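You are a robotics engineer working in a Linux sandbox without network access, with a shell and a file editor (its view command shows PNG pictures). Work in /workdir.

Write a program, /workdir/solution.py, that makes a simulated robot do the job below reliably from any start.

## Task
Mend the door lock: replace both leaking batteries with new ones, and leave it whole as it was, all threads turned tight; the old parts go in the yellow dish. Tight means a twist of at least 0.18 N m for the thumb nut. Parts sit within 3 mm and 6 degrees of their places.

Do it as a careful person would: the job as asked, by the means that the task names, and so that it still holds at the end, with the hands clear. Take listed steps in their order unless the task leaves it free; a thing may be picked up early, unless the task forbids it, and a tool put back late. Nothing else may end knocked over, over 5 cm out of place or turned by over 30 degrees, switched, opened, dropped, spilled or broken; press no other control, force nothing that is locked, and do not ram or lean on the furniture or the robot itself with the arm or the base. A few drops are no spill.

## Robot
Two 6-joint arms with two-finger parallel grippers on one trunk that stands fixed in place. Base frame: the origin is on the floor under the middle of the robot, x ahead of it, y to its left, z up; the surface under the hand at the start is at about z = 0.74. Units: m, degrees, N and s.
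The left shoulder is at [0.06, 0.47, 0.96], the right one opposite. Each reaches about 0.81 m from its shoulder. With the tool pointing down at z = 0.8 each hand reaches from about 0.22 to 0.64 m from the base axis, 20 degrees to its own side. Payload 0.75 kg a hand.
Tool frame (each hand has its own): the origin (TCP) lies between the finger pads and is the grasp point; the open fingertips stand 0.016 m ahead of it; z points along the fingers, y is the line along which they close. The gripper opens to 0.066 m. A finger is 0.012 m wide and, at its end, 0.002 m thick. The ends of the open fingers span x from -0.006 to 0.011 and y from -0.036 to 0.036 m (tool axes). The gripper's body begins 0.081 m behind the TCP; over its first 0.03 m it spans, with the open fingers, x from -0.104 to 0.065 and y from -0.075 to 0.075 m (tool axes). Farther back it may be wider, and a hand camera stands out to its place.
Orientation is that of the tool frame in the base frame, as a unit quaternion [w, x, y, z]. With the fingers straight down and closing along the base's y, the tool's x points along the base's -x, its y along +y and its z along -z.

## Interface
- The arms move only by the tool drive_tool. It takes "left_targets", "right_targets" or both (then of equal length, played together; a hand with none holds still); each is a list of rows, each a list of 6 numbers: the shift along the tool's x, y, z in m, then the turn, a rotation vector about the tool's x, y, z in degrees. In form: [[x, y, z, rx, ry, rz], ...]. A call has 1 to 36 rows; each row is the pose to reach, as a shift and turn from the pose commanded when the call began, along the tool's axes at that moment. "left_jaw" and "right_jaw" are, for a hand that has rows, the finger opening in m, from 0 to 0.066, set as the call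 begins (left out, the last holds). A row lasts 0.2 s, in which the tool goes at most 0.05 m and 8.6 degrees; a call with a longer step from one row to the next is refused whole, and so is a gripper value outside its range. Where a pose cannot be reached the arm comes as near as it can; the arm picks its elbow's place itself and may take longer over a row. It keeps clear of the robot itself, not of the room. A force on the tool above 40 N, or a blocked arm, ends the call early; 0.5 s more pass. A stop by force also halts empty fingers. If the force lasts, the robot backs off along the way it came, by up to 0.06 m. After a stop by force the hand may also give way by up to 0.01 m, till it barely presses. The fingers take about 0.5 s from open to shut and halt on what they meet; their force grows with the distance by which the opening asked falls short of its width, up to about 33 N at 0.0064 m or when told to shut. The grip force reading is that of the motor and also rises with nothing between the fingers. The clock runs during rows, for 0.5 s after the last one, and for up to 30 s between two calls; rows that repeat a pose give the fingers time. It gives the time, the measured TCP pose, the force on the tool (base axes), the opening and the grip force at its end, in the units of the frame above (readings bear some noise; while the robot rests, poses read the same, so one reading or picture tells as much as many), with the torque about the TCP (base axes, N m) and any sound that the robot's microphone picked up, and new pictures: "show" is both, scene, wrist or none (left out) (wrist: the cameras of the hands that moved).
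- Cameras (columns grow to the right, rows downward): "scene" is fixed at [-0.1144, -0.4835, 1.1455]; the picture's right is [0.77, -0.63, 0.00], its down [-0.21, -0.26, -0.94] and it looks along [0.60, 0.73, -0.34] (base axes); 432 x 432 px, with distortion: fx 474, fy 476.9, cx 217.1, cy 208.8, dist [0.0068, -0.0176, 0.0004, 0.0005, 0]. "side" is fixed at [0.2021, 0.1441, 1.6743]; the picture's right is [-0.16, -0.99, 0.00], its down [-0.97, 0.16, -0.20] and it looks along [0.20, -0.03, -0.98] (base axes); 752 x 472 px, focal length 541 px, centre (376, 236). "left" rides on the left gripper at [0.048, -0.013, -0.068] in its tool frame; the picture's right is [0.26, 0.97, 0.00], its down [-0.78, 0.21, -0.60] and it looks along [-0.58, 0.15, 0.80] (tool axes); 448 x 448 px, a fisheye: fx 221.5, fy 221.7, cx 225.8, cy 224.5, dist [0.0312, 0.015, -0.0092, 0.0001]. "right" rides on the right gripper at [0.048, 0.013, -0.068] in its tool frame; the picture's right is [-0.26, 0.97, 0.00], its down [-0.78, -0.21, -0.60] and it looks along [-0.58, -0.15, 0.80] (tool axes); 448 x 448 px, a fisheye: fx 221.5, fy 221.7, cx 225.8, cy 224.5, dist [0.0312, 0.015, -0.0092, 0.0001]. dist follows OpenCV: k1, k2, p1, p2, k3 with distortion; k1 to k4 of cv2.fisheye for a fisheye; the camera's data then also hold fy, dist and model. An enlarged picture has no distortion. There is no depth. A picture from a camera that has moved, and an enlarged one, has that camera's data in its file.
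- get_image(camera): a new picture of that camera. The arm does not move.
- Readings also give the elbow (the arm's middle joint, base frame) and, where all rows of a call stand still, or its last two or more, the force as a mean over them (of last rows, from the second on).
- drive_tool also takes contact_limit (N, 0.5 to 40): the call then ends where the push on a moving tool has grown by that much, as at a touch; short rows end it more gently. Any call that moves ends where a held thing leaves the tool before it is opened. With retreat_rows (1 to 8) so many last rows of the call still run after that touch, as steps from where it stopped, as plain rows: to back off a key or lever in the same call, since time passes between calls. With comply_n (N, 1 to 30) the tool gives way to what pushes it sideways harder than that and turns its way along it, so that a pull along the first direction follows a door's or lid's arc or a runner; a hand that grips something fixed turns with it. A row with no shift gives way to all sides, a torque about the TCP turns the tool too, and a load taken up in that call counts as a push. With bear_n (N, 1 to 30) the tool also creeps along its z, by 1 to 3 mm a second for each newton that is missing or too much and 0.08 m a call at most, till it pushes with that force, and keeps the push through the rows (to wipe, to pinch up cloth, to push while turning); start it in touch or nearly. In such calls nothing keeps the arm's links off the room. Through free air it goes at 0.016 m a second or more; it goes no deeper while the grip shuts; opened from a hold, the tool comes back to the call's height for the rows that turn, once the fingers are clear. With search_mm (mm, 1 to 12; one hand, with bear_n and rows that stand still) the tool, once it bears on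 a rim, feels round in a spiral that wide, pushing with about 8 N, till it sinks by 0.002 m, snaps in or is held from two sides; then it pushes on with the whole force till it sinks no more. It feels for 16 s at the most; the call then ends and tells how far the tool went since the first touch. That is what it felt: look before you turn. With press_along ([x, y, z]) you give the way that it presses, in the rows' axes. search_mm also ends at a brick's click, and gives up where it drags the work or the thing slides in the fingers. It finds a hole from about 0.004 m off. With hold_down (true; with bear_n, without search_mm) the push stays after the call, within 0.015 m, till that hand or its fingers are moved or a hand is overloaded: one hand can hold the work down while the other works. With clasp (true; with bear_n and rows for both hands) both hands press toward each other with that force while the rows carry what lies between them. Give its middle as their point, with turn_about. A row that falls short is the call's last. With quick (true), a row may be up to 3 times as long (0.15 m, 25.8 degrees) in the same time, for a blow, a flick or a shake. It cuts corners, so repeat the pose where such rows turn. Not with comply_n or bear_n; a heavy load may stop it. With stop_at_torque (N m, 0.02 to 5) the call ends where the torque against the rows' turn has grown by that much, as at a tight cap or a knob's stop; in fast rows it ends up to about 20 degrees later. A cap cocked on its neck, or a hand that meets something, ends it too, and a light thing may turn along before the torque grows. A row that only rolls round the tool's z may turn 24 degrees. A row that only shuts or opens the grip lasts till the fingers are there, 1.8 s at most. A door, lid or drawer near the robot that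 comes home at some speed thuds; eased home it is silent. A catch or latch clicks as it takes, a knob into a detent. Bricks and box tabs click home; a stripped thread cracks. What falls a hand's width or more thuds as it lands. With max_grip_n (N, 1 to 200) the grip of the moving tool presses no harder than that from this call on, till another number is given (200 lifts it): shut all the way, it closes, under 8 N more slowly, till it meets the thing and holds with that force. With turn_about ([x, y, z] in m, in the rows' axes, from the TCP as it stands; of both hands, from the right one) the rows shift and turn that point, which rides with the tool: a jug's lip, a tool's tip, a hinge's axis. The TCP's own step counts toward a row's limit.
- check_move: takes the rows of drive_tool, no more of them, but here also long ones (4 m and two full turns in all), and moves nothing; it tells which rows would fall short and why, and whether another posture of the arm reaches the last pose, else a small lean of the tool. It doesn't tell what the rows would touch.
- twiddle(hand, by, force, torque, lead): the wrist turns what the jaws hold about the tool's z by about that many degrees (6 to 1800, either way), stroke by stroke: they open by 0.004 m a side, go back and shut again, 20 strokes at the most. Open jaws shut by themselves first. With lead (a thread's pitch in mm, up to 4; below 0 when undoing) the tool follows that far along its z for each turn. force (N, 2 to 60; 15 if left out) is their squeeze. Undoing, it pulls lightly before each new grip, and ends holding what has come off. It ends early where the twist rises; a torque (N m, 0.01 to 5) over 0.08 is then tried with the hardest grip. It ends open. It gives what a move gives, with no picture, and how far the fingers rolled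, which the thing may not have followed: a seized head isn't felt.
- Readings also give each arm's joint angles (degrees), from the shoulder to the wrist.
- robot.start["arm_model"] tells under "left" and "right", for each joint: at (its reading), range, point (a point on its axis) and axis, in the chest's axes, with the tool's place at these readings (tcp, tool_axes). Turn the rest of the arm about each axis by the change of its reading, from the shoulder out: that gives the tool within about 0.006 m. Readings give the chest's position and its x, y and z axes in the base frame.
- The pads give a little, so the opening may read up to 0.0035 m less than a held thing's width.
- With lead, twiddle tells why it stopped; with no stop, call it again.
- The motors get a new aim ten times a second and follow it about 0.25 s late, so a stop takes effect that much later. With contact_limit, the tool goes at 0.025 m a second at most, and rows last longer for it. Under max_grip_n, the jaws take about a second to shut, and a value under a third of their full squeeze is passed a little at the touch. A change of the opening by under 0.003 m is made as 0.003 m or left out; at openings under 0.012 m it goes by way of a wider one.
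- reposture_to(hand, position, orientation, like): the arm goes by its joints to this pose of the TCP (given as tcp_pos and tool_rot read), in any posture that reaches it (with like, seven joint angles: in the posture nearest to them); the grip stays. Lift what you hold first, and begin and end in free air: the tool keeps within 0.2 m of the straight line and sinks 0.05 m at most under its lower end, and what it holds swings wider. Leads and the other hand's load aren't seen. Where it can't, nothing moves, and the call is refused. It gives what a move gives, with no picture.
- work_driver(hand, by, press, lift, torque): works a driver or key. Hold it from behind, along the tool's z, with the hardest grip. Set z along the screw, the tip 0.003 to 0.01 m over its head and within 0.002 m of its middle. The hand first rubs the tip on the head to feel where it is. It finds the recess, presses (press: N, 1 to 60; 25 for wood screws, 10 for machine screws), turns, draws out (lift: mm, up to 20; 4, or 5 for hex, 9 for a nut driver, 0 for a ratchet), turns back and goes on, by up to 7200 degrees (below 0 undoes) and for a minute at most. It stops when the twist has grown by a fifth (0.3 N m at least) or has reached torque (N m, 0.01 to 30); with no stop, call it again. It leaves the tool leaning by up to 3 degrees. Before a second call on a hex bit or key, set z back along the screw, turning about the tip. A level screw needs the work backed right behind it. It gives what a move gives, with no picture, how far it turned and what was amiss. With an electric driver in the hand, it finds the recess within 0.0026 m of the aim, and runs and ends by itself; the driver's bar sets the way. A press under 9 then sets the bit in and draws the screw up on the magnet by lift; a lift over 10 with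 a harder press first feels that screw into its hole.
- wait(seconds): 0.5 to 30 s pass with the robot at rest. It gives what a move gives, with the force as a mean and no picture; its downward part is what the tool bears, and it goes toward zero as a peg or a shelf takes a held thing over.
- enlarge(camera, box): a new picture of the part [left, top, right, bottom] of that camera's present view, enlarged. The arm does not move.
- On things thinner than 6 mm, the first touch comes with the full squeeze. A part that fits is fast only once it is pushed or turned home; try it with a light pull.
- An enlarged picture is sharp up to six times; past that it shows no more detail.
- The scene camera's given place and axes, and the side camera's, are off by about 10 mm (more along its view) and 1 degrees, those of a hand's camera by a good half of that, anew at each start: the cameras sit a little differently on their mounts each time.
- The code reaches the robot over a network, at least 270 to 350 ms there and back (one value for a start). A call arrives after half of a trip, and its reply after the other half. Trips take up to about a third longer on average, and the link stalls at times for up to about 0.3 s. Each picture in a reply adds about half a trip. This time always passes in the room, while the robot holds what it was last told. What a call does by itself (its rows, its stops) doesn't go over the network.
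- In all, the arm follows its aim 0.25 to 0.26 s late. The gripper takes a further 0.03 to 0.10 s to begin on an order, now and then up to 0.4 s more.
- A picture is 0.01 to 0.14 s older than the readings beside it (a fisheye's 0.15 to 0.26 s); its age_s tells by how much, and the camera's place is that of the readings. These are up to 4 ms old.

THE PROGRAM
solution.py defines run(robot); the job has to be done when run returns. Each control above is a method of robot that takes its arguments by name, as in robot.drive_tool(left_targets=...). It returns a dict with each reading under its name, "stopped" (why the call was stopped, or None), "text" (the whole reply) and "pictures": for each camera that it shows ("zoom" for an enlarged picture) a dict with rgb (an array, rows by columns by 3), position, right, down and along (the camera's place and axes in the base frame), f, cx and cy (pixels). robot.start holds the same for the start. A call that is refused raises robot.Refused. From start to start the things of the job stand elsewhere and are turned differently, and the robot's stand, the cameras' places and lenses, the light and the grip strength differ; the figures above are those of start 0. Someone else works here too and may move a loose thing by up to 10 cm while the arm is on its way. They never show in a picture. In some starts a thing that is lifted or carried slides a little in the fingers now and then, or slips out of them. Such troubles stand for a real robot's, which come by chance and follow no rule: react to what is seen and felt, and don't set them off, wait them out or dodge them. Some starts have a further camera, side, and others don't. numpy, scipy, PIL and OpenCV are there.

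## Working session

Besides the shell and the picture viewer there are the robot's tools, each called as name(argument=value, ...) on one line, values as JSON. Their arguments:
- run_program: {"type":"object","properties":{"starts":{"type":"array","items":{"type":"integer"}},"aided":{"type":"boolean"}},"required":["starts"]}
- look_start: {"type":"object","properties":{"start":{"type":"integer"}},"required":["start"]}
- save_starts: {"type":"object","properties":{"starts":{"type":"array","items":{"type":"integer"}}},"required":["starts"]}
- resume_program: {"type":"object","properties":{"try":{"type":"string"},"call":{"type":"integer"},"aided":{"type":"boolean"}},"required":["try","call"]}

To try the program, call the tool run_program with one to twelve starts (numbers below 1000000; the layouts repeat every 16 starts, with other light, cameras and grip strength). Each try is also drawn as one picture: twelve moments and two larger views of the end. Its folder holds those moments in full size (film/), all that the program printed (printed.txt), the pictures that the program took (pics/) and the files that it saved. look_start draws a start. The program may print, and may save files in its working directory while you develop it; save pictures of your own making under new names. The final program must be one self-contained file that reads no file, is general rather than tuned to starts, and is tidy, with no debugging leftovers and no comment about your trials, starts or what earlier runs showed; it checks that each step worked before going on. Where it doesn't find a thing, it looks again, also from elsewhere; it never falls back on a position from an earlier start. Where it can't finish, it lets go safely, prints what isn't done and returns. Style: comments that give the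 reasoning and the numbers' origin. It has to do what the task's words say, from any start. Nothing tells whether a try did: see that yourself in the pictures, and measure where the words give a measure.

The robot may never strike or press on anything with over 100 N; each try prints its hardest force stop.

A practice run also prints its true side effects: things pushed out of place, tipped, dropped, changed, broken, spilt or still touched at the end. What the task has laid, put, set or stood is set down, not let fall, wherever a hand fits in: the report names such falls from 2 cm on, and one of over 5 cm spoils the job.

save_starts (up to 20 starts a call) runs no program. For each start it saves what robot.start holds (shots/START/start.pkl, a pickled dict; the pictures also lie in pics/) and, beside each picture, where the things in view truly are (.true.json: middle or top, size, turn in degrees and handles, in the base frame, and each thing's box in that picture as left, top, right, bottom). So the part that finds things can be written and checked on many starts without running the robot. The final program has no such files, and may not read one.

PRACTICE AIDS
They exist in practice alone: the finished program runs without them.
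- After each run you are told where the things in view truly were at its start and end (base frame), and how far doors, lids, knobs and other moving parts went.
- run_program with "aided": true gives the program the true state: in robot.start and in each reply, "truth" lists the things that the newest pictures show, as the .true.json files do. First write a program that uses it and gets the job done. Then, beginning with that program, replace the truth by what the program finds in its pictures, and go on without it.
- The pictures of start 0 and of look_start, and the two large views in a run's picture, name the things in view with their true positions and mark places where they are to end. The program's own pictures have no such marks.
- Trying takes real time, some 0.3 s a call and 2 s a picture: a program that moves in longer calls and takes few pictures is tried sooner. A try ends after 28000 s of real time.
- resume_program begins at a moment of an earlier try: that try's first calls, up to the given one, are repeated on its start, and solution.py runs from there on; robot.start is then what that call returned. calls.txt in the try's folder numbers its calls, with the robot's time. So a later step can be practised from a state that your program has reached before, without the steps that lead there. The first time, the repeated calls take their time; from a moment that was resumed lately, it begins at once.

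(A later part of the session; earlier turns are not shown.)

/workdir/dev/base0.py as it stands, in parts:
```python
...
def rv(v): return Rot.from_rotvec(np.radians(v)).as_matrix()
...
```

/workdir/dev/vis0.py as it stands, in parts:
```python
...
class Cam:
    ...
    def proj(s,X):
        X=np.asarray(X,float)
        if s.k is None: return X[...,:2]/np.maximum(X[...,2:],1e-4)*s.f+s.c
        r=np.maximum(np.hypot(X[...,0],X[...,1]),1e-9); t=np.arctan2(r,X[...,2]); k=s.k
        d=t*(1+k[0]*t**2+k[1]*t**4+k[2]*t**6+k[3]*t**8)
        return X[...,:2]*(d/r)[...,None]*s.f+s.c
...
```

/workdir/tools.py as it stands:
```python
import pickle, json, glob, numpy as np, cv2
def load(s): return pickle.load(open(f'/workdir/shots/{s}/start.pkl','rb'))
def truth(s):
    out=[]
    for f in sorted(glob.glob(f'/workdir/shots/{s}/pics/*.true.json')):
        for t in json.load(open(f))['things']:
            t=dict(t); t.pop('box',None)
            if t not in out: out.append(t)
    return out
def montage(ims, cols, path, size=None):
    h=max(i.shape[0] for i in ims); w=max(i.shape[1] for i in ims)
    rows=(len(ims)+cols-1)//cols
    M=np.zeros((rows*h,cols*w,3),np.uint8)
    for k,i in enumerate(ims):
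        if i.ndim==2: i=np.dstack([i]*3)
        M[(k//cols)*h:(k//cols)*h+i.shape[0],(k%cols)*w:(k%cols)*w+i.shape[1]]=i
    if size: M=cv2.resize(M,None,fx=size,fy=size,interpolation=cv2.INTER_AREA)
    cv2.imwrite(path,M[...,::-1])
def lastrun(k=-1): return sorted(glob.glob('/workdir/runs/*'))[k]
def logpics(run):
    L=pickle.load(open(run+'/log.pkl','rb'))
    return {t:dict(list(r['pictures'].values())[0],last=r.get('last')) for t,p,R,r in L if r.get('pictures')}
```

View /workdir/m.png

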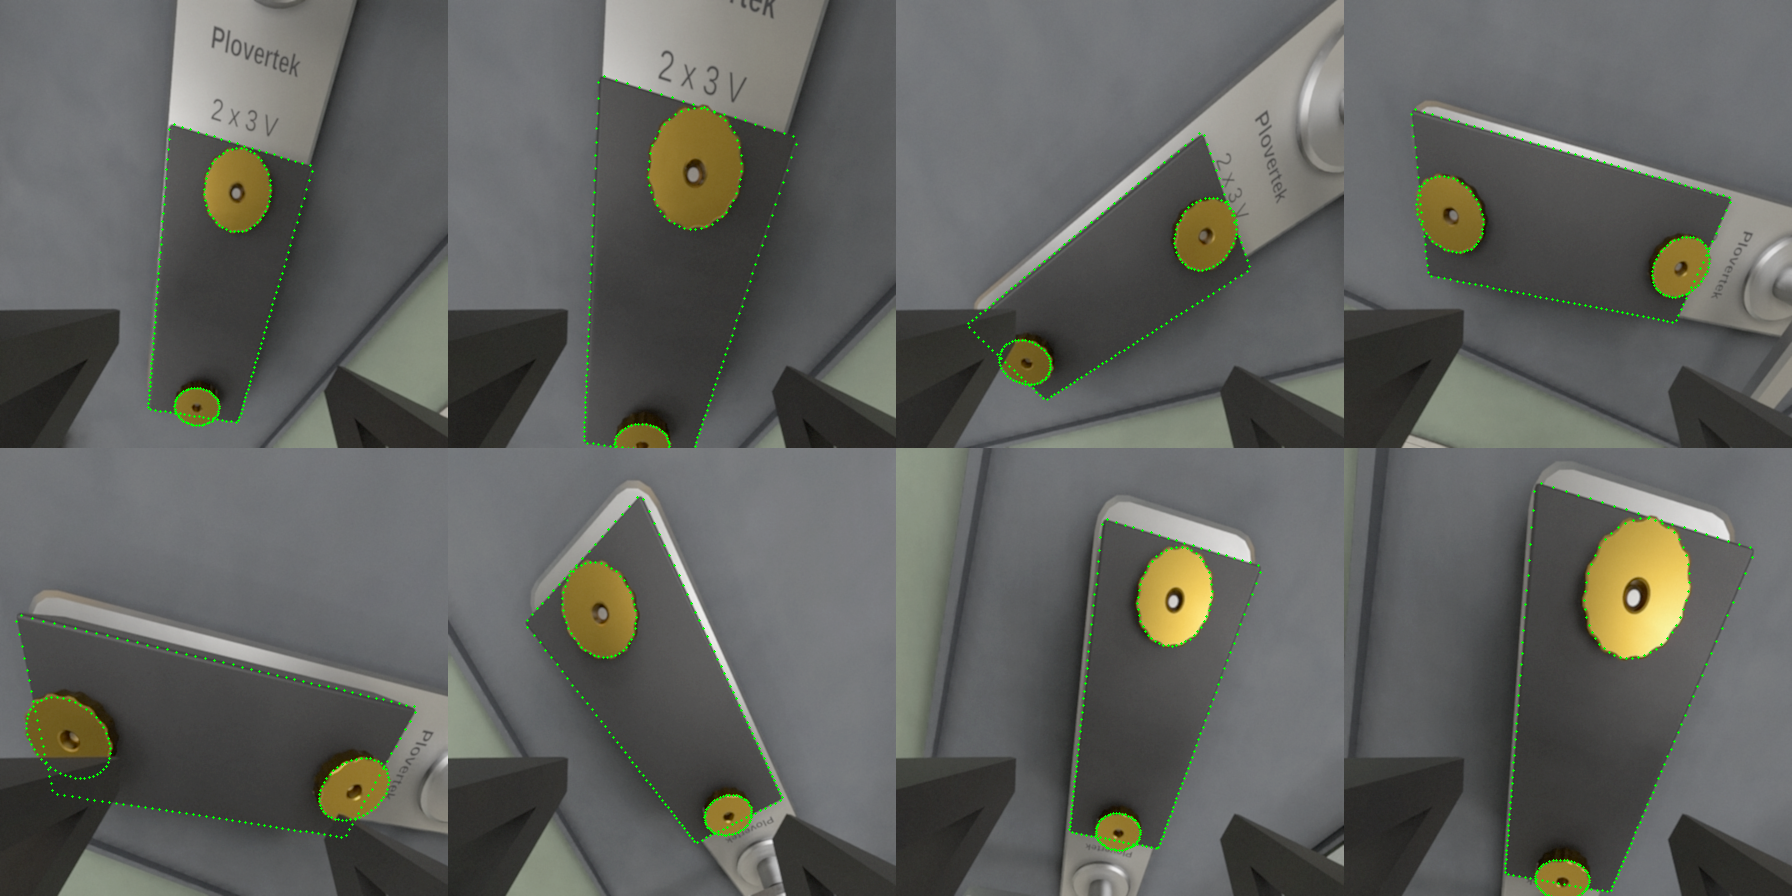

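```bash
cd /workdir; cat > a2.py <<'E'
from tools import *
from dev.vis0 import *
from scipy.optimize import least_squares
np.set_printoptions(precision=4,suppress=True,linewidth=200)
# nominal mounts
for side in ('left','right'):
    Ms=[]
    for s in range(16):
        d=load(s); c=Cam(d['pictures'][side]); m=d['arm_model'][side]
        T=H(Rot.from_matrix(np.array(m['tool_axes']).T).as_matrix(),d[side+'_tcp_pos']); Ms.append(inv(T)@c.T)
    Ms=np.array(Ms); print(side,Ms.mean(0),Ms.std(0).max())
    if side=='left': M=Ms.mean(0)
print([ (load(s)['pictures']['left']['f'],load(s)['pictures']['left']['cx'],load(s)['pictures']['left']['cy']) for s in range(8)])
P=logpics('runs/004_start0')
obs={'A':[('f1',-.03305,(226,201)),('f2',.03305,(211,161)),('f3',-.01005,(75,162)),('f3',.01005,(347,233))],
'B':[('f1',-.03305,(221,359)),('f2',.03305,(138,290)),('f3',-.01005,(49,288)),('f3',.01005,(302,349))],
'C':[('f1',-.03305,(200,194)),('f2',.03305,(228,164)),('f3',-.01005,(54,156)),('f3',.01005,(363,236))]}
def res(x):
    Mc=H(rv([x[0],0,x[1]])@M[:3,:3],M[:3,3]+[0,x[2]/1000,0]); r=[]
    for i,k in enumerate('ABC'):
        for n,y,uv in obs[k]:
            p=x[3+3*i:6+3*i]/1000
            r+=list(Cam(P[n]).proj(app(inv(Mc),[p[0],y+np.sign(y)*p[1],p[2]]))-uv)
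    return r
o=least_squares(res,[0,0,0,6,0,16,-6,0,16,6,2,16.]); print(o.x,np.round(o.fun,1))
E
python3 a2.py
```

```text
left [[ 0.2558 -0.7757 -0.5769  0.0475]
 [ 0.9667  0.2053  0.1526 -0.0128]
 [ 0.     -0.5967  0.8024 -0.0678]
 [ 0.      0.      0.      1.    ]] 0.0009046336663503972
right [[-0.2562 -0.7756 -0.5768  0.0473]
 [ 0.9666 -0.2056 -0.1529  0.0127]
 [-0.     -0.5967  0.8024 -0.0676]
 [ 0.      0.      0.      1.    ]] 0.0009535010484564095
[(221.5, 225.8, 224.5), (221.5, 225.8, 224.5), (221.5, 225.8, 224.5), (221.5, 225.8, 224.5), (221.5, 225.8, 224.5), (221.5, 225.8, 224.5), (221.5, 225.8, 224.5), (221.5, 225.8, 224.5)]
[ 0.001  -0.1374  1.3592 16.0266 -0.1163  9.1884  6.2667 -0.2895  8.8194 15.8419  1.392   9.7834] [-0.5  0.1 -0.1  0.  -0.1  0.9 -0.2 -1.3 -1.  -0.3 -0.1  0.1 -0.1  0.6 -1.  -1.   1.6  0.   0.2  0.5 -0.4  0.6  1.7 -0.5]
```

```bash
cd /workdir; cat > dev/p1_base.py <<'E'
import numpy as np
import cv2
from scipy.spatial.transform import Rotation
from scipy.ndimage import gaussian_filter1d

inv = np.linalg.inv
norm = np.linalg.norm
MM = 0.001
X, Y, Z = np.eye(3)


def rot(degrees):
    return Rotation.from_rotvec(np.radians(degrees)).as_matrix()


def rotvec(R):
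    return np.degrees(Rotation.from_matrix(R[:3, :3]).as_rotvec())


def pose(R=None, p=(0, 0, 0)):
    T = np.eye(4)
    if R is not None:
        T[:3, :3] = R[:3, :3]
    T[:3, 3] = p
    return T


def shift(x=0.0, y=0.0, z=0.0):
    return pose(None, (x, y, z))


def spin(degrees):
    return pose(rot([0, 0, degrees]))


def apply(T, points):
    return np.asarray(points, float) @ T[:3, :3].T + T[:3, 3]


def unit(v):
    v = np.asarray(v, float)
    return v / np.maximum(norm(v, axis=-1, keepdims=True), 1e-12)


def heading(v):
    return np.degrees(np.arctan2(v[1], v[0]))


def wrap(degrees, period=360):
    return (degrees + period / 2) % period - period / 2


def blend(A, B, t):
    return pose(A[:3, :3] @ rot(t * rotvec(A[:3, :3].T @ B[:3, :3])), A[:3, 3] + t * (B[:3, 3] - A[:3, 3]))


DOWN = pose(np.diag([-1.0, 1.0, -1.0]))
JOINTS = [0, 1, 3, 4, 5, 6]


class Chain:
    def __init__(self, start, side):
        model, chest = start["arm_model"][side], np.array(start["chest position"])
        self.at = np.array(model["at"])[JOINTS]
        self.limits = np.array(model["range"])[JOINTS]
        self.points = np.array(model["point"])[JOINTS] + chest
        self.axes = unit(np.array(model["axis"])[JOINTS])
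        axes = Rotation.from_matrix(np.array(model["tool_axes"]).T).as_matrix()
        self.tool = pose(axes, np.array(model["tcp"]) + chest)

    def forward(self, q):
        turns = rot(self.axes * (q - self.at)[:, None])
        T, axes, points = np.eye(4), np.zeros((6, 3)), np.zeros((6, 3))
        for i in range(6):
            axes[i], points[i] = T[:3, :3] @ self.axes[i], apply(T, self.points[i])
            T = T @ pose(turns[i], self.points[i] - turns[i] @ self.points[i])
        T = T @ self.tool
        return T, np.vstack([np.radians(np.cross(axes, T[:3, 3] - points)).T, axes.T])

    def solve(self, T, q):
        q = np.array(q, float)
        for _ in range(40):
            now, J = self.forward(q)
            miss = np.r_[T[:3, 3] - now[:3, 3], rotvec(T[:3, :3] @ now[:3, :3].T)]
            if norm(miss[:3]) < 1e-6 and norm(miss[3:]) < 1e-3:
                return q
            step = np.linalg.lstsq(J, miss, rcond=None)[0]
            q += step * min(1.0, 20 / np.abs(step).max())
        return None
E
cat > dev/e_ctl.py <<'E'
import pickle
np.set_printoptions(precision=2,suppress=True,linewidth=200)
OUT=open('log.txt','w')
def log(*a): print(*a,file=OUT,flush=True)
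class Arm:
    def __init__(s,robot,side):
        s.robot=robot; s.side=side; s.chain=Chain(robot.start,side); s.read(robot.start)
        s.play=np.array([.43,2.3,1.0,.3,.6,.5]); s.lead=np.zeros(6)
    def read(s,r):
        w,x,y,z=r[s.side+'_tool_rot']; T=pose(Rotation.from_quat([x,y,z,w]).as_matrix(),r[s.side+'_tcp_pos'])
        q=np.array(r[s.side+'_joint angles'])[JOINTS]; now,J=s.chain.forward(q)
        W=np.r_[[1/5e-5]*3,[1/.04]*3]
        miss=np.r_[T[:3,3]-now[:3,3],rotvec(T[:3,:3]@now[:3,:3].T)]
        s.q=q+np.linalg.lstsq(np.vstack([J*W[:,None],np.eye(6)/.03]),np.r_[miss*W,np.zeros(6)],rcond=None)[0]
        s.T=s.chain.forward(s.q)[0]; s.r=r; s.F=np.array(r[s.side+'_contact_force'])
    def move(s,T,step=.02,hold=0,tag='',**kw):
        n=int(max(1,np.ceil(norm(T[:3,3]-s.T[:3,3])/step),np.ceil(norm(rotvec(inv(s.T)@T))/7)))
        qs=[s.q]
        for i in range(n): qs.append(s.chain.solve(blend(s.T,T,(i+1)/n),qs[-1]))
        lead=s.lead.copy(); aims=[]
        for i in range(n):
            d=qs[i+1]-qs[i]; lead=np.where(np.abs(d)>.03,np.sign(d)*s.play/2,lead)
            if i==0: aims.append(qs[0]+lead)
            aims.append(qs[i+1]+lead)
        C=inv(s.chain.forward(s.q+s.lead)[0]); rows=[]
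        for a in aims+[aims[-1]]*hold:
            D=C@s.chain.forward(a)[0]; rows.append(list(np.r_[D[:3,3],rotvec(D)]))
        r=s.robot.drive_tool(**{s.side+'_targets':rows},**kw); q0=s.q; s.read(r)
        raw=aims[-1]-s.q
        s.lead=np.clip(raw,-s.play/2,s.play/2)
        log('%8s'%tag,'t %.1f'%r['time_s'],'err',(s.T[:3,3]-T[:3,3])*1000,'want',qs[-1]-q0,'miss',s.q-qs[-1],'F',s.F)
    def wait(s,t):
        q=s.q;p=s.T[:3,3].copy(); s.read(s.robot.wait(seconds=t)); s.lead-=s.q-q
        log('   wait',(s.T[:3,3]-p)*1000,s.q-q)
def run(robot):
    T={t['name']:t for t in robot.start['truth']}
    c=np.array(T['battery cover']['centre']); yaw=T['battery cover']['yaw']+90
    L=Arm(robot,'left')
    G=shift(*(c+[0,0,.1]))@spin(yaw)@DOWN
    L.move(G,tag='long')
    for k in range(4): L.wait(.5)
    L.wait(5)
    for k in range(2): L.move(G,tag='again')
    rng=np.random.default_rng(0)
    for k in range(8):
        G2=shift(*rng.normal(0,.002,3))@G
        L.move(G2,tag='small'); L.wait(.5); L.move(G2,tag='again')
    L.move(shift(z=-.03)@G,step=.005,tag='down'); L.wait(.5);L.wait(.5)
    L.move(G,step=.005,tag='up'); L.wait(.5);L.wait(.5); L.wait(5)
E
cat dev/p1_base.py dev/e_ctl.py > solution.py
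```

```text
(no output)
```

run_program(starts=[0], aided=true)

```text
start 0: the program ran to its end; ended at 65 s after 39 calls; force stops 0; side effects: none; picture: runs/005_start0/film.png
truly, at the start (base frame, m): door lock middle [0.392, 0.184, 0.778], turned -71.0 degrees; battery cover middle [0.379, 0.121, 0.779], turned -71.0 degrees; fresh battery middle [0.541, -0.064, 0.748], turned -31.0 degrees; fresh battery middle [0.456, -0.158, 0.755], turned 121.0 degrees; thumb nut middle [0.363, 0.169, 0.803], turned -71.0 degrees; thumb nut middle [0.395, 0.074, 0.803], turned -71.0 degrees; yellow dish top [0.279, -0.101, 0.75], turned -90.0 degrees; yellow dish middle [0.279, -0.101, 0.758], turned -90.0 degrees; repair tray middle [0.34, 0.093, 0.747], turned -90.0 degrees; cell rest middle [0.414, -0.097, 0.753], turned -90.0 degrees; leaflet middle [0.7, 0.099, 0.873], turned -90.0 degrees; recycling tub middle [0.468, -0.31, 0.75], turned -90.0 degrees
truly, at the end (base frame, m): door lock middle [0.392, 0.184, 0.778], turned -71.0 degrees; battery cover middle [0.379, 0.121, 0.779], turned -71.0 degrees; fresh battery middle [0.541, -0.064, 0.748], turned -31.0 degrees; fresh battery middle [0.456, -0.158, 0.755], turned 121.0 degrees; thumb nut middle [0.363, 0.169, 0.803], turned -71.0 degrees; thumb nut middle [0.395, 0.074, 0.803], turned -71.0 degrees; yellow dish top [0.279, -0.101, 0.75], turned -90.0 degrees; repair tray middle [0.34, 0.093, 0.747], turned -90.0 degrees; cell rest middle [0.414, -0.097, 0.753], turned -90.0 degrees; yellow dish middle [0.279, -0.101, 0.758], turned -90.0 degrees; leaflet middle [0.7, 0.099, 0.873], turned -90.0 degrees; recycling tub middle [0.468, -0.31, 0.75], turned -90.0 degrees
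```

```bash
cd /workdir; cat $(ls -d runs/* | tail -1)/log.txt
```

```text
    long t 3.3 err [-1.53  1.81 -5.18] want [ 22.5   15.09   2.87   0.07 -18.72  41.54] miss [ 0.08  0.26  0.63 -0.24 -0.43  0.08] F [-11.3  12.8  -0.8]
   wait [ 0.14 -1.   -0.11] [ 0.08  0.1  -0.15 -0.02 -0.05  0.09]
   wait [ 0.3  -0.4   0.17] [ 0.    0.05 -0.12  0.    0.03  0.  ]
   wait [ 0.26 -0.3   0.02] [ 0.    0.02 -0.04 -0.   -0.05  0.  ]
   wait [ 0.21 -0.3   0.11] [ 0.02  0.03 -0.07 -0.02  0.    0.01]
   wait [ 0.2  -1.07 -0.11] [ 0.08  0.09 -0.13 -0.03 -0.1  -0.01]
   again t 16.0 err [ 1.29 -1.   -2.39] want [-0.26 -0.55 -0.12  0.31  0.6  -0.17] miss [ 0.09  0.55 -0.44 -0.32  0.01  0.1 ] F [-2.6  2.2 -8.6]
   again t 17.3 err [ 2.2  -0.89  1.4 ] want [-0.09 -0.55  0.44  0.32 -0.01 -0.1 ] miss [-0.03  0.11 -0.48 -0.24  0.09 -0.02] F [  9.6 -12.3  -4.3]
   small t 18.6 err [ 0.06 -0.91  1.43] want [ 0.03 -0.14  0.26  0.24  0.15  0.02] miss [-0.12 -0.14 -0.06  0.48 -0.06  0.01] F [ 13.  -15.5  -2.7]
   wait [-0.31  0.5   0.  ] [-0.01 -0.07  0.12 -0.02  0.01  0.  ]
   again t 21.2 err [-1.18  0.37 -0.07] want [ 0.12  0.21 -0.06 -0.46  0.04 -0.01] miss [ 0.1  -0.02  0.05 -0.06  0.24  0.06] F [-12.1  12.9  -1.1]
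   small t 22.4 err [ 0.66 -0.51  0.17] want [-0.03  0.16 -0.18  0.06 -0.25  0.01] miss [-0.06  0.12 -0.24  0.12  0.09 -0.19] F [-11.4  12.9   0.2]
   wait [ 0.4  -0.3   0.12] [-0.02  0.04 -0.09  0.03 -0.02  0.03]
   again t 25.1 err [ 0.69 -0.6   1.88] want [ 0.09 -0.15  0.32 -0.15 -0.07  0.16] miss [-0.01 -0.16 -0.11 -0.   -0.02  0.05] F [ 14.8 -14.1  -2.7]
   small t 26.4 err [ 0.18 -0.09 -0.09] want [-0.44  0.22  0.45  0.   -0.38 -0.51] miss [ 0.01 -0.14  0.26 -0.03 -0.41  0.16] F [ 0.6 -0.5  4.5]
   wait [ 0.21  1.09 -1.41] [-0.1   0.17  0.01 -0.01  0.11 -0.1 ]
   again t 28.9 err [-1.5   0.58 -2.41] want [ 0.1  -0.03 -0.27  0.05  0.3  -0.06] miss [-0.02  0.13  0.28  0.27 -0.09 -0.23] F [-8.1 10.  -1.2]
   small t 30.3 err [ 1.22 -1.24  3.15] want [ 0.74 -0.45 -0.04 -0.27  0.17  0.94] miss [-0.11 -0.16 -0.38  0.26  0.16 -0.23] F [ 4.6 -3.7 -5.8]
   wait [-0.2  -0.48  0.48] [ 0.17 -0.04 -0.04 -0.28  0.01  0.29]
   again t 33.0 err [ 0.93 -1.25  0.31] want [-0.06  0.2   0.42  0.02 -0.17 -0.06] miss [-0.01  0.14 -0.31  0.07 -0.01 -0.04] F [ 2.4 -3.5  6. ]
   small t 34.2 err [-0.36 -0.27  0.4 ] want [ 0.14 -0.31  1.13 -0.07 -0.64  0.16] miss [ 0.16 -0.05 -0.   -0.27  0.04  0.31] F [ 14.9 -15.2  -1.3]
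   wait [-0.19 -0.   -0.07] [ 0.02 -0.06  0.12 -0.   -0.13  0.01]
   again t 36.9 err [-1.08  0.78 -0.69] want [-0.18  0.11 -0.12  0.28  0.1  -0.32] miss [ 0.17 -0.01  0.16 -0.34  0.12  0.26] F [-11.5  11.9  -0.6]
   small t 38.1 err [-0.83  0.5  -0.97] want [-0.4   0.34 -1.11  0.34  0.5  -0.5 ] miss [ 0.05 -0.01  0.23 -0.04 -0.09  0.07] F [-12.6  12.8  -1. ]
   wait [ 0.38 -0.29  0.2 ] [-0.04  0.03 -0.1   0.07  0.01  0.02]
   again t 40.7 err [-0.12 -0.13 -0.28] want [-0.01 -0.02 -0.13 -0.02  0.08 -0.09] miss [-0.11  0.06 -0.05  0.33  0.04 -0.12] F [-10.1  11.7  -1.3]
   small t 42.0 err [ 0.59 -0.05  1.44] want [-0.36 -0.23  0.26 -0.33 -0.09 -0.34] miss [-0.08 -0.24  0.11  0.07 -0.2   0.07] F [ 12.6 -15.   -1.7]
   wait [0.07 0.5  0.02] [-0.04 -0.06  0.09 -0.02 -0.03 -0.01]
   again t 44.8 err [0.99 0.23 0.96] want [ 0.12  0.29 -0.2  -0.06  0.23 -0.05] miss [-0.11  0.1  -0.36 -0.    0.39 -0.14] F [-11.3  12.8  -2. ]
   small t 46.0 err [0.08 0.14 0.68] want [ 0.21  0.52 -0.89  0.    0.25  0.25] miss [ 0.    0.   -0.15 -0.05  0.24 -0.08] F [-11.7  14.4  -0.2]
   wait [ 0.22 -0.41  0.21] [ 0.01  0.05 -0.13  0.01  0.05  0.  ]
   again t 48.8 err [ 0.26 -1.35  0.91] want [-0.01 -0.05  0.27  0.04 -0.29  0.08] miss [ 0.05 -0.1  -0.02  0.08 -0.27 -0.04] F [ 13.5 -14.6  -1.4]
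    down t 51.2 err [ 0.31 -1.59  1.29] want [ 0.08  2.11  2.97 -0.08 -4.7   0.17] miss [ 0.04  0.01 -0.3   0.17  0.1   0.03] F [ 3.3 -3.4  5. ]
   wait [-0.3   0.21 -0.59] [ 0.01  0.05  0.03  0.01  0.02 -0.  ]
   wait [-0.1   0.19 -0.91] [-0.01  0.06  0.08 -0.   -0.11 -0.  ]
      up t 56.5 err [-1.53 -0.87 -0.41] want [-0.04 -2.6  -1.84 -0.18  4.49 -0.02] miss [ 0.11  0.    0.08  0.24 -0.01  0.  ] F [-2.6  1.8 -8.8]
   wait [ 0.63 -0.11  1.22] [-0.05 -0.06 -0.14 -0.01  0.11 -0.02]
   wait [ 0.22 -0.31  0.59] [-0.01 -0.03 -0.08  0.04  0.02  0.03]
   wait [ 1.36 -0.78  2.5 ] [-0.04 -0.17 -0.23 -0.04 -0.   -0.01]
```

```bash
cd /workdir; cat > dev/e_id.py <<'E'
def run(robot):
    T={t['name']:t for t in robot.start['truth']}
    c=np.array(T['battery cover']['centre']); yaw=T['battery cover']['yaw']+90
    L=Arm(robot,'left'); D=[]
    C=pose(DOWN,L.T[:3,3])
    def send(aims):
        nonlocal C
        Ts=[L.chain.forward(a)[0] for a in aims]
        rows=[list(np.r_[(inv(C)@t)[:3,3],rotvec(inv(C)@t)]) for t in Ts]
        r=robot.drive_tool(left_targets=rows); L.read(r); C=Ts[-1]; D.append((np.array(aims),L.q,r))
    def wait(t):
        r=robot.wait(seconds=t); L.read(r); D.append((None,L.q,r))
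    wait(1)
    G=shift(*(c+[0,0,.1]))@spin(yaw)@DOWN
    q0=L.chain.solve(C,L.q); q1=L.chain.solve(G,L.q)
    send([q0+(q1-q0)*(i+1)/14 for i in range(14)]); wait(1); wait(20)
    rng=np.random.default_rng(1)
    h=np.array([.3,1.15,.5,.3,.3,.3])
    for k in range(40):
        a=q1+h*rng.uniform(-2,2,6)
        n=rng.integers(1,4)
        if k%3==2: send([a]*n+[q1+h*rng.uniform(-.5,.5,6)])
        else: send([a]*n)
        if k%2: wait(.5)
    pickle.dump((D,q0,q1,robot.start),open('log.pkl','wb'))
E
(cat dev/p1_base.py; sed '/^def run/,$d' dev/e_ctl.py; cat dev/e_id.py) > solution.py
```

```text
(no output)
```

run_program(starts=[0,5,9], aided=true)

```text
start 0: the program ran to its end; ended at 110 s after 64 calls; force stops 0; side effects: none; picture: runs/006_start0/film.png
truly, at the start (base frame, m): door lock middle [0.392, 0.184, 0.778], turned -71.0 degrees; battery cover middle [0.379, 0.121, 0.779], turned -71.0 degrees; fresh battery middle [0.541, -0.064, 0.748], turned -31.0 degrees; fresh battery middle [0.456, -0.158, 0.755], turned 121.0 degrees; thumb nut middle [0.363, 0.169, 0.803], turned -71.0 degrees; thumb nut middle [0.395, 0.074, 0.803], turned -71.0 degrees; yellow dish top [0.279, -0.101, 0.75], turned -90.0 degrees; yellow dish middle [0.279, -0.101, 0.758], turned -90.0 degrees; repair tray middle [0.34, 0.093, 0.747], turned -90.0 degrees; cell rest middle [0.414, -0.097, 0.753], turned -90.0 degrees; leaflet middle [0.7, 0.099, 0.873], turned -90.0 degrees; recycling tub middle [0.468, -0.31, 0.75], turned -90.0 degrees
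truly, at the end (base frame, m): door lock middle [0.392, 0.184, 0.778], turned -71.0 degrees; battery cover middle [0.379, 0.121, 0.779], turned -71.0 degrees; fresh battery middle [0.541, -0.064, 0.748], turned -31.0 degrees; fresh battery middle [0.456, -0.158, 0.755], turned 121.0 degrees; thumb nut middle [0.363, 0.169, 0.803], turned -71.0 degrees; thumb nut middle [0.395, 0.074, 0.803], turned -71.0 degrees; yellow dish top [0.279, -0.101, 0.75], turned -90.0 degrees; repair tray middle [0.34, 0.093, 0.747], turned -90.0 degrees; cell rest middle [0.414, -0.097, 0.753], turned -90.0 degrees; yellow dish middle [0.279, -0.101, 0.758], turned -90.0 degrees; leaflet middle [0.7, 0.099, 0.873], turned -90.0 degrees; recycling tub middle [0.468, -0.31, 0.75], turned -90.0 degrees

start 5: the program ran to its end; ended at 109 s after 64 calls; force stops 0; side effects: none; picture: runs/006_start5/film.png
truly, at the start (base frame, m): door lock middle [0.334, 0.186, 0.778], turned -85.0 degrees; battery cover middle [0.306, 0.129, 0.779], turned -85.0 degrees; fresh battery middle [0.308, -0.013, 0.755], turned 129.0 degrees; fresh battery middle [0.42, -0.093, 0.754], turned -177.0 degrees; thumb nut middle [0.302, 0.179, 0.803], turned -85.0 degrees; thumb nut middle [0.31, 0.079, 0.803], turned -85.0 degrees; yellow dish top [0.32, -0.128, 0.75], turned -85.0 degrees; yellow dish middle [0.32, -0.128, 0.758], turned -85.0 degrees; repair tray middle [0.364, 0.071, 0.747], turned -85.0 degrees; cell rest middle [0.454, -0.112, 0.753], turned -85.0 degrees; recycling tub middle [0.468, -0.31, 0.75], turned -90.0 degrees; leaflet middle [0.742, 0.131, 0.873], turned -95.0 degrees
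truly, at the end (base frame, m): door lock middle [0.334, 0.186, 0.778], turned -85.0 degrees; battery cover middle [0.306, 0.129, 0.779], turned -85.0 degrees; fresh battery middle [0.308, -0.013, 0.755], turned 129.0 degrees; fresh battery middle [0.42, -0.093, 0.754], turned -177.0 degrees; thumb nut middle [0.302, 0.179, 0.803], turned -85.0 degrees; thumb nut middle [0.31, 0.079, 0.803], turned -85.0 degrees; yellow dish top [0.32, -0.128, 0.75], turned -85.0 degrees; repair tray middle [0.364, 0.071, 0.747], turned -85.0 degrees; yellow dish middle [0.32, -0.128, 0.758], turned -85.0 degrees; cell rest middle [0.454, -0.112, 0.753], turned -85.0 degrees; recycling tub middle [0.468, -0.31, 0.75], turned -90.0 degrees; leaflet middle [0.742, 0.131, 0.873], turned -95.0 degrees

start 9: the program ran to its end; ended at 109 s after 64 calls; force stops 0; side effects: none; picture: runs/006_start9/film.png
truly, at the start (base frame, m): door lock middle [0.408, 0.348, 0.778], turned -92.0 degrees; battery cover middle [0.374, 0.294, 0.779], turned -92.0 degrees; fresh battery middle [0.394, 0.162, 0.754], turned 86.0 degrees; fresh battery middle [0.502, 0.049, 0.761], turned 178.0 degrees; thumb nut middle [0.375, 0.344, 0.803], turned -92.0 degrees; thumb nut middle [0.372, 0.244, 0.803], turned -92.0 degrees; yellow dish top [0.284, 0.029, 0.75], turned -96.0 degrees; yellow dish middle [0.284, 0.029, 0.758], turned -96.0 degrees; cell rest middle [0.419, 0.02, 0.753], turned -96.0 degrees; repair tray middle [0.364, 0.217, 0.747], turned -96.0 degrees; recycling tub middle [0.468, -0.26, 0.75], turned -90.0 degrees; leaflet middle [0.725, 0.056, 0.873], turned -100.0 degrees
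truly, at the end (base frame, m): door lock middle [0.408, 0.348, 0.778], turned -92.0 degrees; battery cover middle [0.374, 0.294, 0.779], turned -92.0 degrees; fresh battery middle [0.394, 0.161, 0.755], turned 86.0 degrees; fresh battery middle [0.613, 0.023, 0.748], turned -10.0 degrees; thumb nut middle [0.375, 0.344, 0.803], turned -92.0 degrees; thumb nut middle [0.372, 0.244, 0.803], turned -92.0 degrees; yellow dish top [0.284, 0.029, 0.75], turned -96.0 degrees; repair tray middle [0.364, 0.217, 0.747], turned -96.0 degrees; yellow dish middle [0.284, 0.029, 0.758], turned -96.0 degrees; cell rest middle [0.419, 0.02, 0.753], turned -96.0 degrees; recycling tub middle [0.468, -0.26, 0.75], turned -90.0 degrees; leaflet middle [0.725, 0.056, 0.873], turned -100.0 degrees
```

```bash
cd /workdir; cat > a3.py <<'E'
import pickle,numpy as np
exec(open('dev/p1_base.py').read())
from scipy.optimize import least_squares
np.set_printoptions(precision=3,suppress=True,linewidth=200)
import matplotlib; matplotlib.use('Agg'); import matplotlib.pyplot as plt
fig,ax=plt.subplots(3,6,figsize=(20,10))
for si,s in enumerate((0,5,9)):
    D,q0,q1,st=pickle.load(open(f'runs/006_start{s}/log.pkl','rb'))
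    print('start',s,'q-q0 at start',D[0][1]-q0,'after long',D[1][1]-q1,D[2][1]-q1,D[3][1]-q1,D[3][2]['left_contact_force'],D[3][2]['left_moment'])
    dt=0.05; ts=np.arange(D[3][2]['time_s'],D[-1][2]['time_s']+.01,dt); A=np.tile(q1,(len(ts),1)); obs=[]
    for aims,q,r in D[4:]:
        t=r['time_s']
        if aims is not None:
            t0=t-.5-.2*len(aims); prev=A[np.searchsorted(ts,t0)].copy()
            tt=np.r_[t0,t0+.2*np.arange(1,len(aims)+1)]; aa=np.vstack([prev,aims]); m=ts>=t0
            for j in range(6): A[m,j]=np.interp(ts[m],tt,aa[:,j])
        obs.append((min(len(ts)-1,np.searchsorted(ts,t-.01)),q))
    I=[o[0] for o in obs]; Q=np.array([o[1] for o in obs])
    def sim(x,j):
        h,off,tc,tf=x; q=D[3][1][j]; out=[]
        for k in range(len(ts)):
            e=A[max(0,k-3),j]+off-q; c=min(max(e,-h),h)
            q+=(e-c)*(1-np.exp(-dt/abs(tf)))+c*dt/tc; out.append(q)
        return np.array(out)[I]
    for j in range(6):
        o=least_squares(lambda x:sim(x,j)-Q[:,j],[[.2,1.1,.5,.1,.2,.2][j],0,8,.1],bounds=([0,-3,.1,.01],[3,3,1000,2]))
        print(j,'h off tc tf',o.x,'rms %.3f'%o.fun.std())
        ax[si,j].plot(A[I,j]-q1[j],Q[:,j]-q1[j],'.-',lw=.3); ax[si,j].grid()
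    ch=Chain(st,'left')
    F=np.array([np.r_[r['left_contact_force'],r['left_moment']] for a,q,r in D[4:]]); E=A[I]-Q
    for j in range(6):
        x=np.linalg.lstsq(np.c_[F,np.ones(len(F))],E[:,j],rcond=None)[0]; print('  lead',j,x,'rms %.3f'%(np.c_[F,np.ones(len(F))]@x-E[:,j]).std())
plt.tight_layout(); plt.savefig('m.png',dpi=70)
E
python3 a3.py
```

```text
Traceback (most recent call last):
  File "/workdir/a3.py", line 5, in <module>
    import matplotlib; matplotlib.use('Agg'); import matplotlib.pyplot as plt
    ^^^^^^^^^^^^^^^^^
ModuleNotFoundError: No module named 'matplotlib'
```

```bash
cd /workdir; sed -i '/matplotlib/d; /plt\./d; /ax\[si/d' a3.py; python3 a3.py
```

```text
start 0 q-q0 at start [ 0.046  0.518 -0.757 -0.206  0.965 -0.026] after long [-0.065 -0.584 -0.37  -0.144  0.78  -0.008] [-0.011 -0.572 -0.204 -0.165  0.663  0.119] [ 0.09  -0.276  0.14  -0.15   0.498  0.176] [-1.7, 1.9, 2.0] [0.09, 0.08, -0.03]
0 h off tc tf [0.25  0.017 2.627 0.152] rms 0.084
1 h off tc tf [ 1.21   0.682 15.663  0.142] rms 0.097
2 h off tc tf [ 0.191 -0.108 26.105  0.482] rms 0.156
3 h off tc tf [ 0.136 -0.245  4.659  0.248] rms 0.131
4 h off tc tf [0.073 0.711 1.015 0.167] rms 0.165
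5 h off tc tf [0.198 0.057 3.224 0.1  ] rms 0.141
  lead 0 [ 0.117  0.104  0.     0.162 -0.296  1.514 -0.016] rms 0.118
  lead 1 [-0.079 -0.013  0.214 -0.124 -0.305  0.25  -0.307] rms 0.156
  lead 2 [-0.003 -0.042  0.043 -0.378 -0.318  0.5    0.074] rms 0.165
  lead 3 [-0.035 -0.032  0.007  0.479 -0.514 -1.573  0.25 ] rms 0.142
  lead 4 [ 0.016  0.014  0.014 -0.119 -0.169  0.092 -0.696] rms 0.167
  lead 5 [-0.031 -0.031 -0.003 -0.659  0.819 -1.46  -0.089] rms 0.187
start 5 q-q0 at start [ 0.024  0.398 -0.447 -0.025  0.67  -0.196] after long [-0.141 -0.333 -0.603 -0.24   1.082 -0.317] [-0.093 -0.263 -0.516 -0.264  0.997 -0.296] [-0.03   0.01  -0.232 -0.171  0.804 -0.33 ] [-1.4, 1.8, 3.1] [0.11, 0.02, -0.03]
0 h off tc tf [ 0.141  0.026 10.035  0.046] rms 0.061
1 h off tc tf [ 1.082  0.542 25.283  0.146] rms 0.101
2 h off tc tf [0.448 0.064 3.929 0.308] rms 0.143
3 h off tc tf [ 0.119 -0.174 35.943  0.01 ] rms 0.100
4 h off tc tf [0.201 0.547 7.253 0.177] rms 0.141
5 h off tc tf [ 0.212 -0.058  4.423  0.051] rms 0.096
  lead 0 [ 0.07   0.052  0.001  0.039  0.168  0.153 -0.014] rms 0.117
  lead 1 [-0.022  0.043  0.19  -0.336 -0.182  0.317 -0.188] rms 0.140
  lead 2 [ 0.04  -0.011  0.047 -0.41   0.199 -0.641 -0.037] rms 0.190
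  lead 3 [ 0.015  0.009  0.002  0.5   -0.944 -0.943  0.135] rms 0.130
  lead 4 [-0.021 -0.019  0.009 -0.334 -0.395  0.811 -0.558] rms 0.184
  lead 5 [-0.039 -0.032 -0.003 -0.991  1.48  -2.062  0.036] rms 0.149
start 9 q-q0 at start [-0.073  0.373 -0.403  0.178  0.609 -0.128] after long [-0.392 -0.489 -0.868  0.029  1.406 -0.3  ] [-0.321 -0.36  -0.738  0.029  1.308 -0.21 ] [-0.144 -0.174 -0.46  -0.024  1.169 -0.177] [-1.5, 1.2, 2.1] [0.05, 0.05, -0.01]
0 h off tc tf [ 0.17   0.036 11.657  0.023] rms 0.086
1 h off tc tf [ 0.922  0.319 25.043  0.193] rms 0.095
2 h off tc tf [0.422 0.091 5.072 0.416] rms 0.118
3 h off tc tf [ 0.153 -0.073  8.842  0.013] rms 0.118
4 h off tc tf [0.208 0.601 2.548 0.133] rms 0.137
5 h off tc tf [0.115 0.045 1.692 0.502] rms 0.179
  lead 0 [ 0.058  0.099  0.004  0.287 -0.193  1.431 -0.05 ] rms 0.125
  lead 1 [-0.062 -0.015  0.162 -0.528 -0.104  0.641 -0.062] rms 0.133
  lead 2 [ 0.043  0.002  0.051  0.031 -0.279 -0.522 -0.051] rms 0.151
  lead 3 [-0.005  0.    -0.008  0.646 -0.245 -1.13   0.087] rms 0.151
  lead 4 [-0.008 -0.023  0.011  0.143 -0.671  1.275 -0.583] rms 0.156
  lead 5 [ 0.003  0.002 -0.004 -0.498  0.234 -1.955 -0.078] rms 0.199
```

```bash
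cd /workdir; cat > a4.py <<'E'
import pickle,numpy as np
exec(open('dev/p1_base.py').read())
np.set_printoptions(precision=2,suppress=True,linewidth=200,formatter={'float':'{:5.2f}'.format})
D,q0,q1,st=pickle.load(open(f'runs/006_start0/log.pkl','rb'))
for aims,q,r in D[3:40]:
    print('%5.1f'%r['time_s'],(str(len(aims))+str(aims[0]-q1)+('*' if np.abs(aims[0]-aims[-1]).max()>0 else ' ')) if aims is not None else ' '*39,q-q1,np.array(r['left_joint angles'])[JOINTS],r['left_moment'])
E
python3 a4.py
```

```text
 28.2                                         [ 0.09 -0.28  0.14 -0.15  0.50  0.18] [47.70 28.40 84.20 -0.10 67.80 66.70] [0.09, 0.08, -0.03]
 29.3 1[ 0.01  2.07 -0.71  0.54 -0.23 -0.09]  [ 0.11  1.52 -0.19  0.36  0.39  0.09] [47.70 30.20 83.90  0.40 67.70 66.60] [-0.13, -0.15, 0.05]
 30.7 3[-0.11  0.23 -0.94  0.30  0.05 -0.20]  [ 0.11  1.61 -1.06  0.14  1.12  0.08] [47.70 30.30 83.00  0.20 68.40 66.60] [-0.28, -0.19, 0.03]
 32.1                                         [-0.08  1.55 -1.09  0.22  1.09 -0.02] [47.50 30.20 83.00  0.30 68.40 66.50] [0.04, -0.05, 0.0]
 33.6 3[ 0.35 -0.91 -0.09 -0.44 -0.12 -0.36]* [ 0.22  1.04 -0.65 -0.45  0.82  0.18] [47.80 29.70 83.40 -0.40 68.10 66.70] [-0.19, -0.22, -0.07]
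 34.6 1[ 0.05 -1.03 -0.68  0.56  0.02 -0.46]  [ 0.21  0.97 -0.64  0.15  0.82  0.07] [47.80 29.60 83.40  0.20 68.10 66.60] [-0.17, -0.24, -0.01]
 36.0                                         [ 0.22  0.93 -0.73  0.14  0.90  0.08] [47.80 29.60 83.30  0.20 68.20 66.60] [-0.19, -0.25, -0.03]
 37.4 3[ 0.15  1.27  0.23  0.50 -0.55  0.03]  [ 0.20  0.91 -0.33  0.22  0.44  0.10] [47.80 29.60 83.70  0.30 67.70 66.60] [0.22, 0.28, 0.01]
 38.9 3[-0.53  0.65  0.71  0.11 -0.29  0.41]* [-0.18  0.91  0.18 -0.21  0.81  0.38] [47.40 29.60 84.20 -0.20 68.10 66.90] [-0.27, -0.17, 0.01]
 40.2                                         [ 0.01  0.92  0.14 -0.37  0.79  0.39] [47.60 29.60 84.20 -0.30 68.10 66.90] [0.04, 0.14, 0.02]
 41.8 3[ 0.34 -1.42  0.60 -0.37 -0.50  0.43]  [ 0.04  0.50  0.14 -0.36  0.39  0.29] [47.60 29.20 84.20 -0.30 67.70 66.80] [0.26, 0.27, 0.02]
 43.2 3[ 0.45 -0.13 -0.45 -0.59  0.17  0.26]  [ 0.29  0.50  0.04 -0.61  0.50  0.29] [47.80 29.20 84.10 -0.60 67.80 66.80] [-0.22, -0.08, 0.05]
 44.7                                         [ 0.30  0.49 -0.04 -0.61  0.52  0.29] [47.90 29.20 84.00 -0.60 67.80 66.80] [-0.21, -0.06, 0.02]
 46.4 4[ 0.40 -1.00 -0.57  0.17  0.37  0.56]* [ 0.31  0.47 -0.16 -0.15  0.57  0.59] [47.90 29.10 83.90 -0.10 67.90 67.10] [0.22, 0.28, 0.07]
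 47.4 1[ 0.50  1.50  0.77  0.19 -0.31  0.32]  [ 0.36  1.03  0.30 -0.13  0.37  0.30] [47.90 29.70 84.40 -0.10 67.70 66.80] [0.31, 0.17, -0.02]
 48.8                                         [ 0.36  1.01  0.54 -0.12  0.31  0.29] [47.90 29.70 84.60 -0.10 67.60 66.80] [0.29, 0.16, 0.0]
 50.3 3[-0.35  1.52 -0.87  0.39 -0.40 -0.15]  [-0.19  1.11 -0.56  0.07  0.31  0.10] [47.40 29.80 83.50  0.10 67.60 66.60] [-0.02, -0.12, -0.01]
 51.5 2[ 0.23 -1.48 -0.21 -0.59 -0.29 -0.09]* [-0.07  1.01 -0.66 -0.22  0.79  0.11] [47.50 29.70 83.40 -0.20 68.10 66.60] [-0.03, -0.12, -0.02]
 52.9                                         [-0.07  0.97 -0.57 -0.13  0.77  0.09] [47.50 29.60 83.50 -0.10 68.10 66.60] [0.06, 0.0, -0.01]
 54.4 3[ 0.44  0.61  0.62 -0.19  0.05 -0.36]  [ 0.15  0.99  0.32 -0.13  0.77 -0.23] [47.70 29.70 84.40 -0.10 68.10 66.30] [0.16, 0.2, 0.03]
 55.8 3[-0.31 -1.12 -0.85 -0.29  0.32  0.24]  [-0.23  0.70 -0.54 -0.48  1.00  0.08] [47.40 29.40 83.50 -0.40 68.30 66.60] [-0.23, -0.3, -0.08]
 57.2                                         [-0.23  0.63 -0.62 -0.46  1.00  0.08] [47.30 29.30 83.40 -0.40 68.30 66.60] [-0.16, -0.26, -0.07]
 58.7 3[-0.45 -0.57 -0.16  0.20 -0.05  0.10]* [-0.21  0.63 -0.33 -0.13  0.72  0.13] [47.40 29.30 83.70 -0.10 68.00 66.60] [0.31, 0.18, -0.01]
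 60.1 3[-0.26 -0.85 -0.37  0.09  0.57  0.33]  [-0.18  0.60 -0.31 -0.17  1.19  0.37] [47.40 29.30 83.80 -0.10 68.50 66.90] [0.07, -0.07, -0.09]
 61.5                                         [-0.19  0.56 -0.30 -0.18  1.19  0.37] [47.40 29.20 83.80 -0.10 68.50 66.90] [0.03, -0.05, -0.06]
 62.8 2[ 0.35  1.19  0.19  0.50  0.23  0.00]  [ 0.16  0.56  0.22  0.26  0.69  0.29] [47.70 29.20 84.30  0.30 68.00 66.80] [0.19, 0.27, 0.07]
 64.1 2[-0.01 -1.32 -0.73  0.01  0.34 -0.25]* [ 0.17  0.55 -0.04 -0.06  0.70 -0.02] [47.70 29.20 84.00  0.00 68.00 66.50] [0.19, 0.27, 0.09]
 65.5                                         [ 0.16  0.55 -0.04 -0.04  0.53 -0.03] [47.70 29.20 84.00  0.00 67.80 66.50] [0.18, 0.26, 0.04]
 66.5 1[ 0.42 -1.73  0.47 -0.37 -0.13 -0.32]  [ 0.21  0.04 -0.05 -0.43  0.59  0.00] [47.80 28.70 84.00 -0.40 67.90 66.50] [0.17, 0.26, 0.06]
 68.0 3[-0.13  2.18  0.25  0.23  0.03 -0.23]  [ 0.21  1.65  0.07 -0.36  0.89 -0.05] [47.80 30.30 84.10 -0.30 68.20 66.50] [-0.07, -0.12, -0.06]
 69.4                                         [ 0.19  1.67  0.08 -0.35  0.88 -0.01] [47.80 30.30 84.10 -0.30 68.20 66.50] [-0.04, -0.12, -0.05]
 71.0 4[-0.13  2.03 -0.60  0.59  0.31 -0.17]* [ 0.08  1.74 -0.68 -0.35  1.08 -0.01] [47.70 30.40 83.40 -0.30 68.40 66.50] [0.18, 0.24, 0.07]
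 72.3 2[-0.26  1.14 -0.11 -0.35  0.49 -0.58]  [-0.19  1.67 -0.53 -0.44  1.20 -0.67] [47.40 30.30 83.50 -0.40 68.50 65.80] [-0.28, -0.23, 0.07]
 73.7                                         [-0.21  1.66 -0.51 -0.45  1.21 -0.68] [47.40 30.30 83.50 -0.40 68.50 65.80] [-0.29, -0.15, 0.05]
 75.2 3[-0.24  2.30 -0.48  0.42  0.13  0.37]  [-0.21  1.69 -0.48 -0.04  0.58  0.01] [47.30 30.30 83.60  0.00 67.90 66.50] [0.31, 0.18, -0.05]
 76.6 3[-0.16  1.20 -0.95 -0.06 -0.15 -0.03]* [-0.20  1.47 -0.31 -0.16  0.68  0.09] [47.40 30.10 83.80 -0.10 68.00 66.60] [0.31, 0.2, -0.02]
 78.2                                         [-0.19  1.43 -0.26 -0.16  0.72  0.09] [47.40 30.10 83.80 -0.10 68.00 66.60] [0.26, 0.15, -0.03]
```

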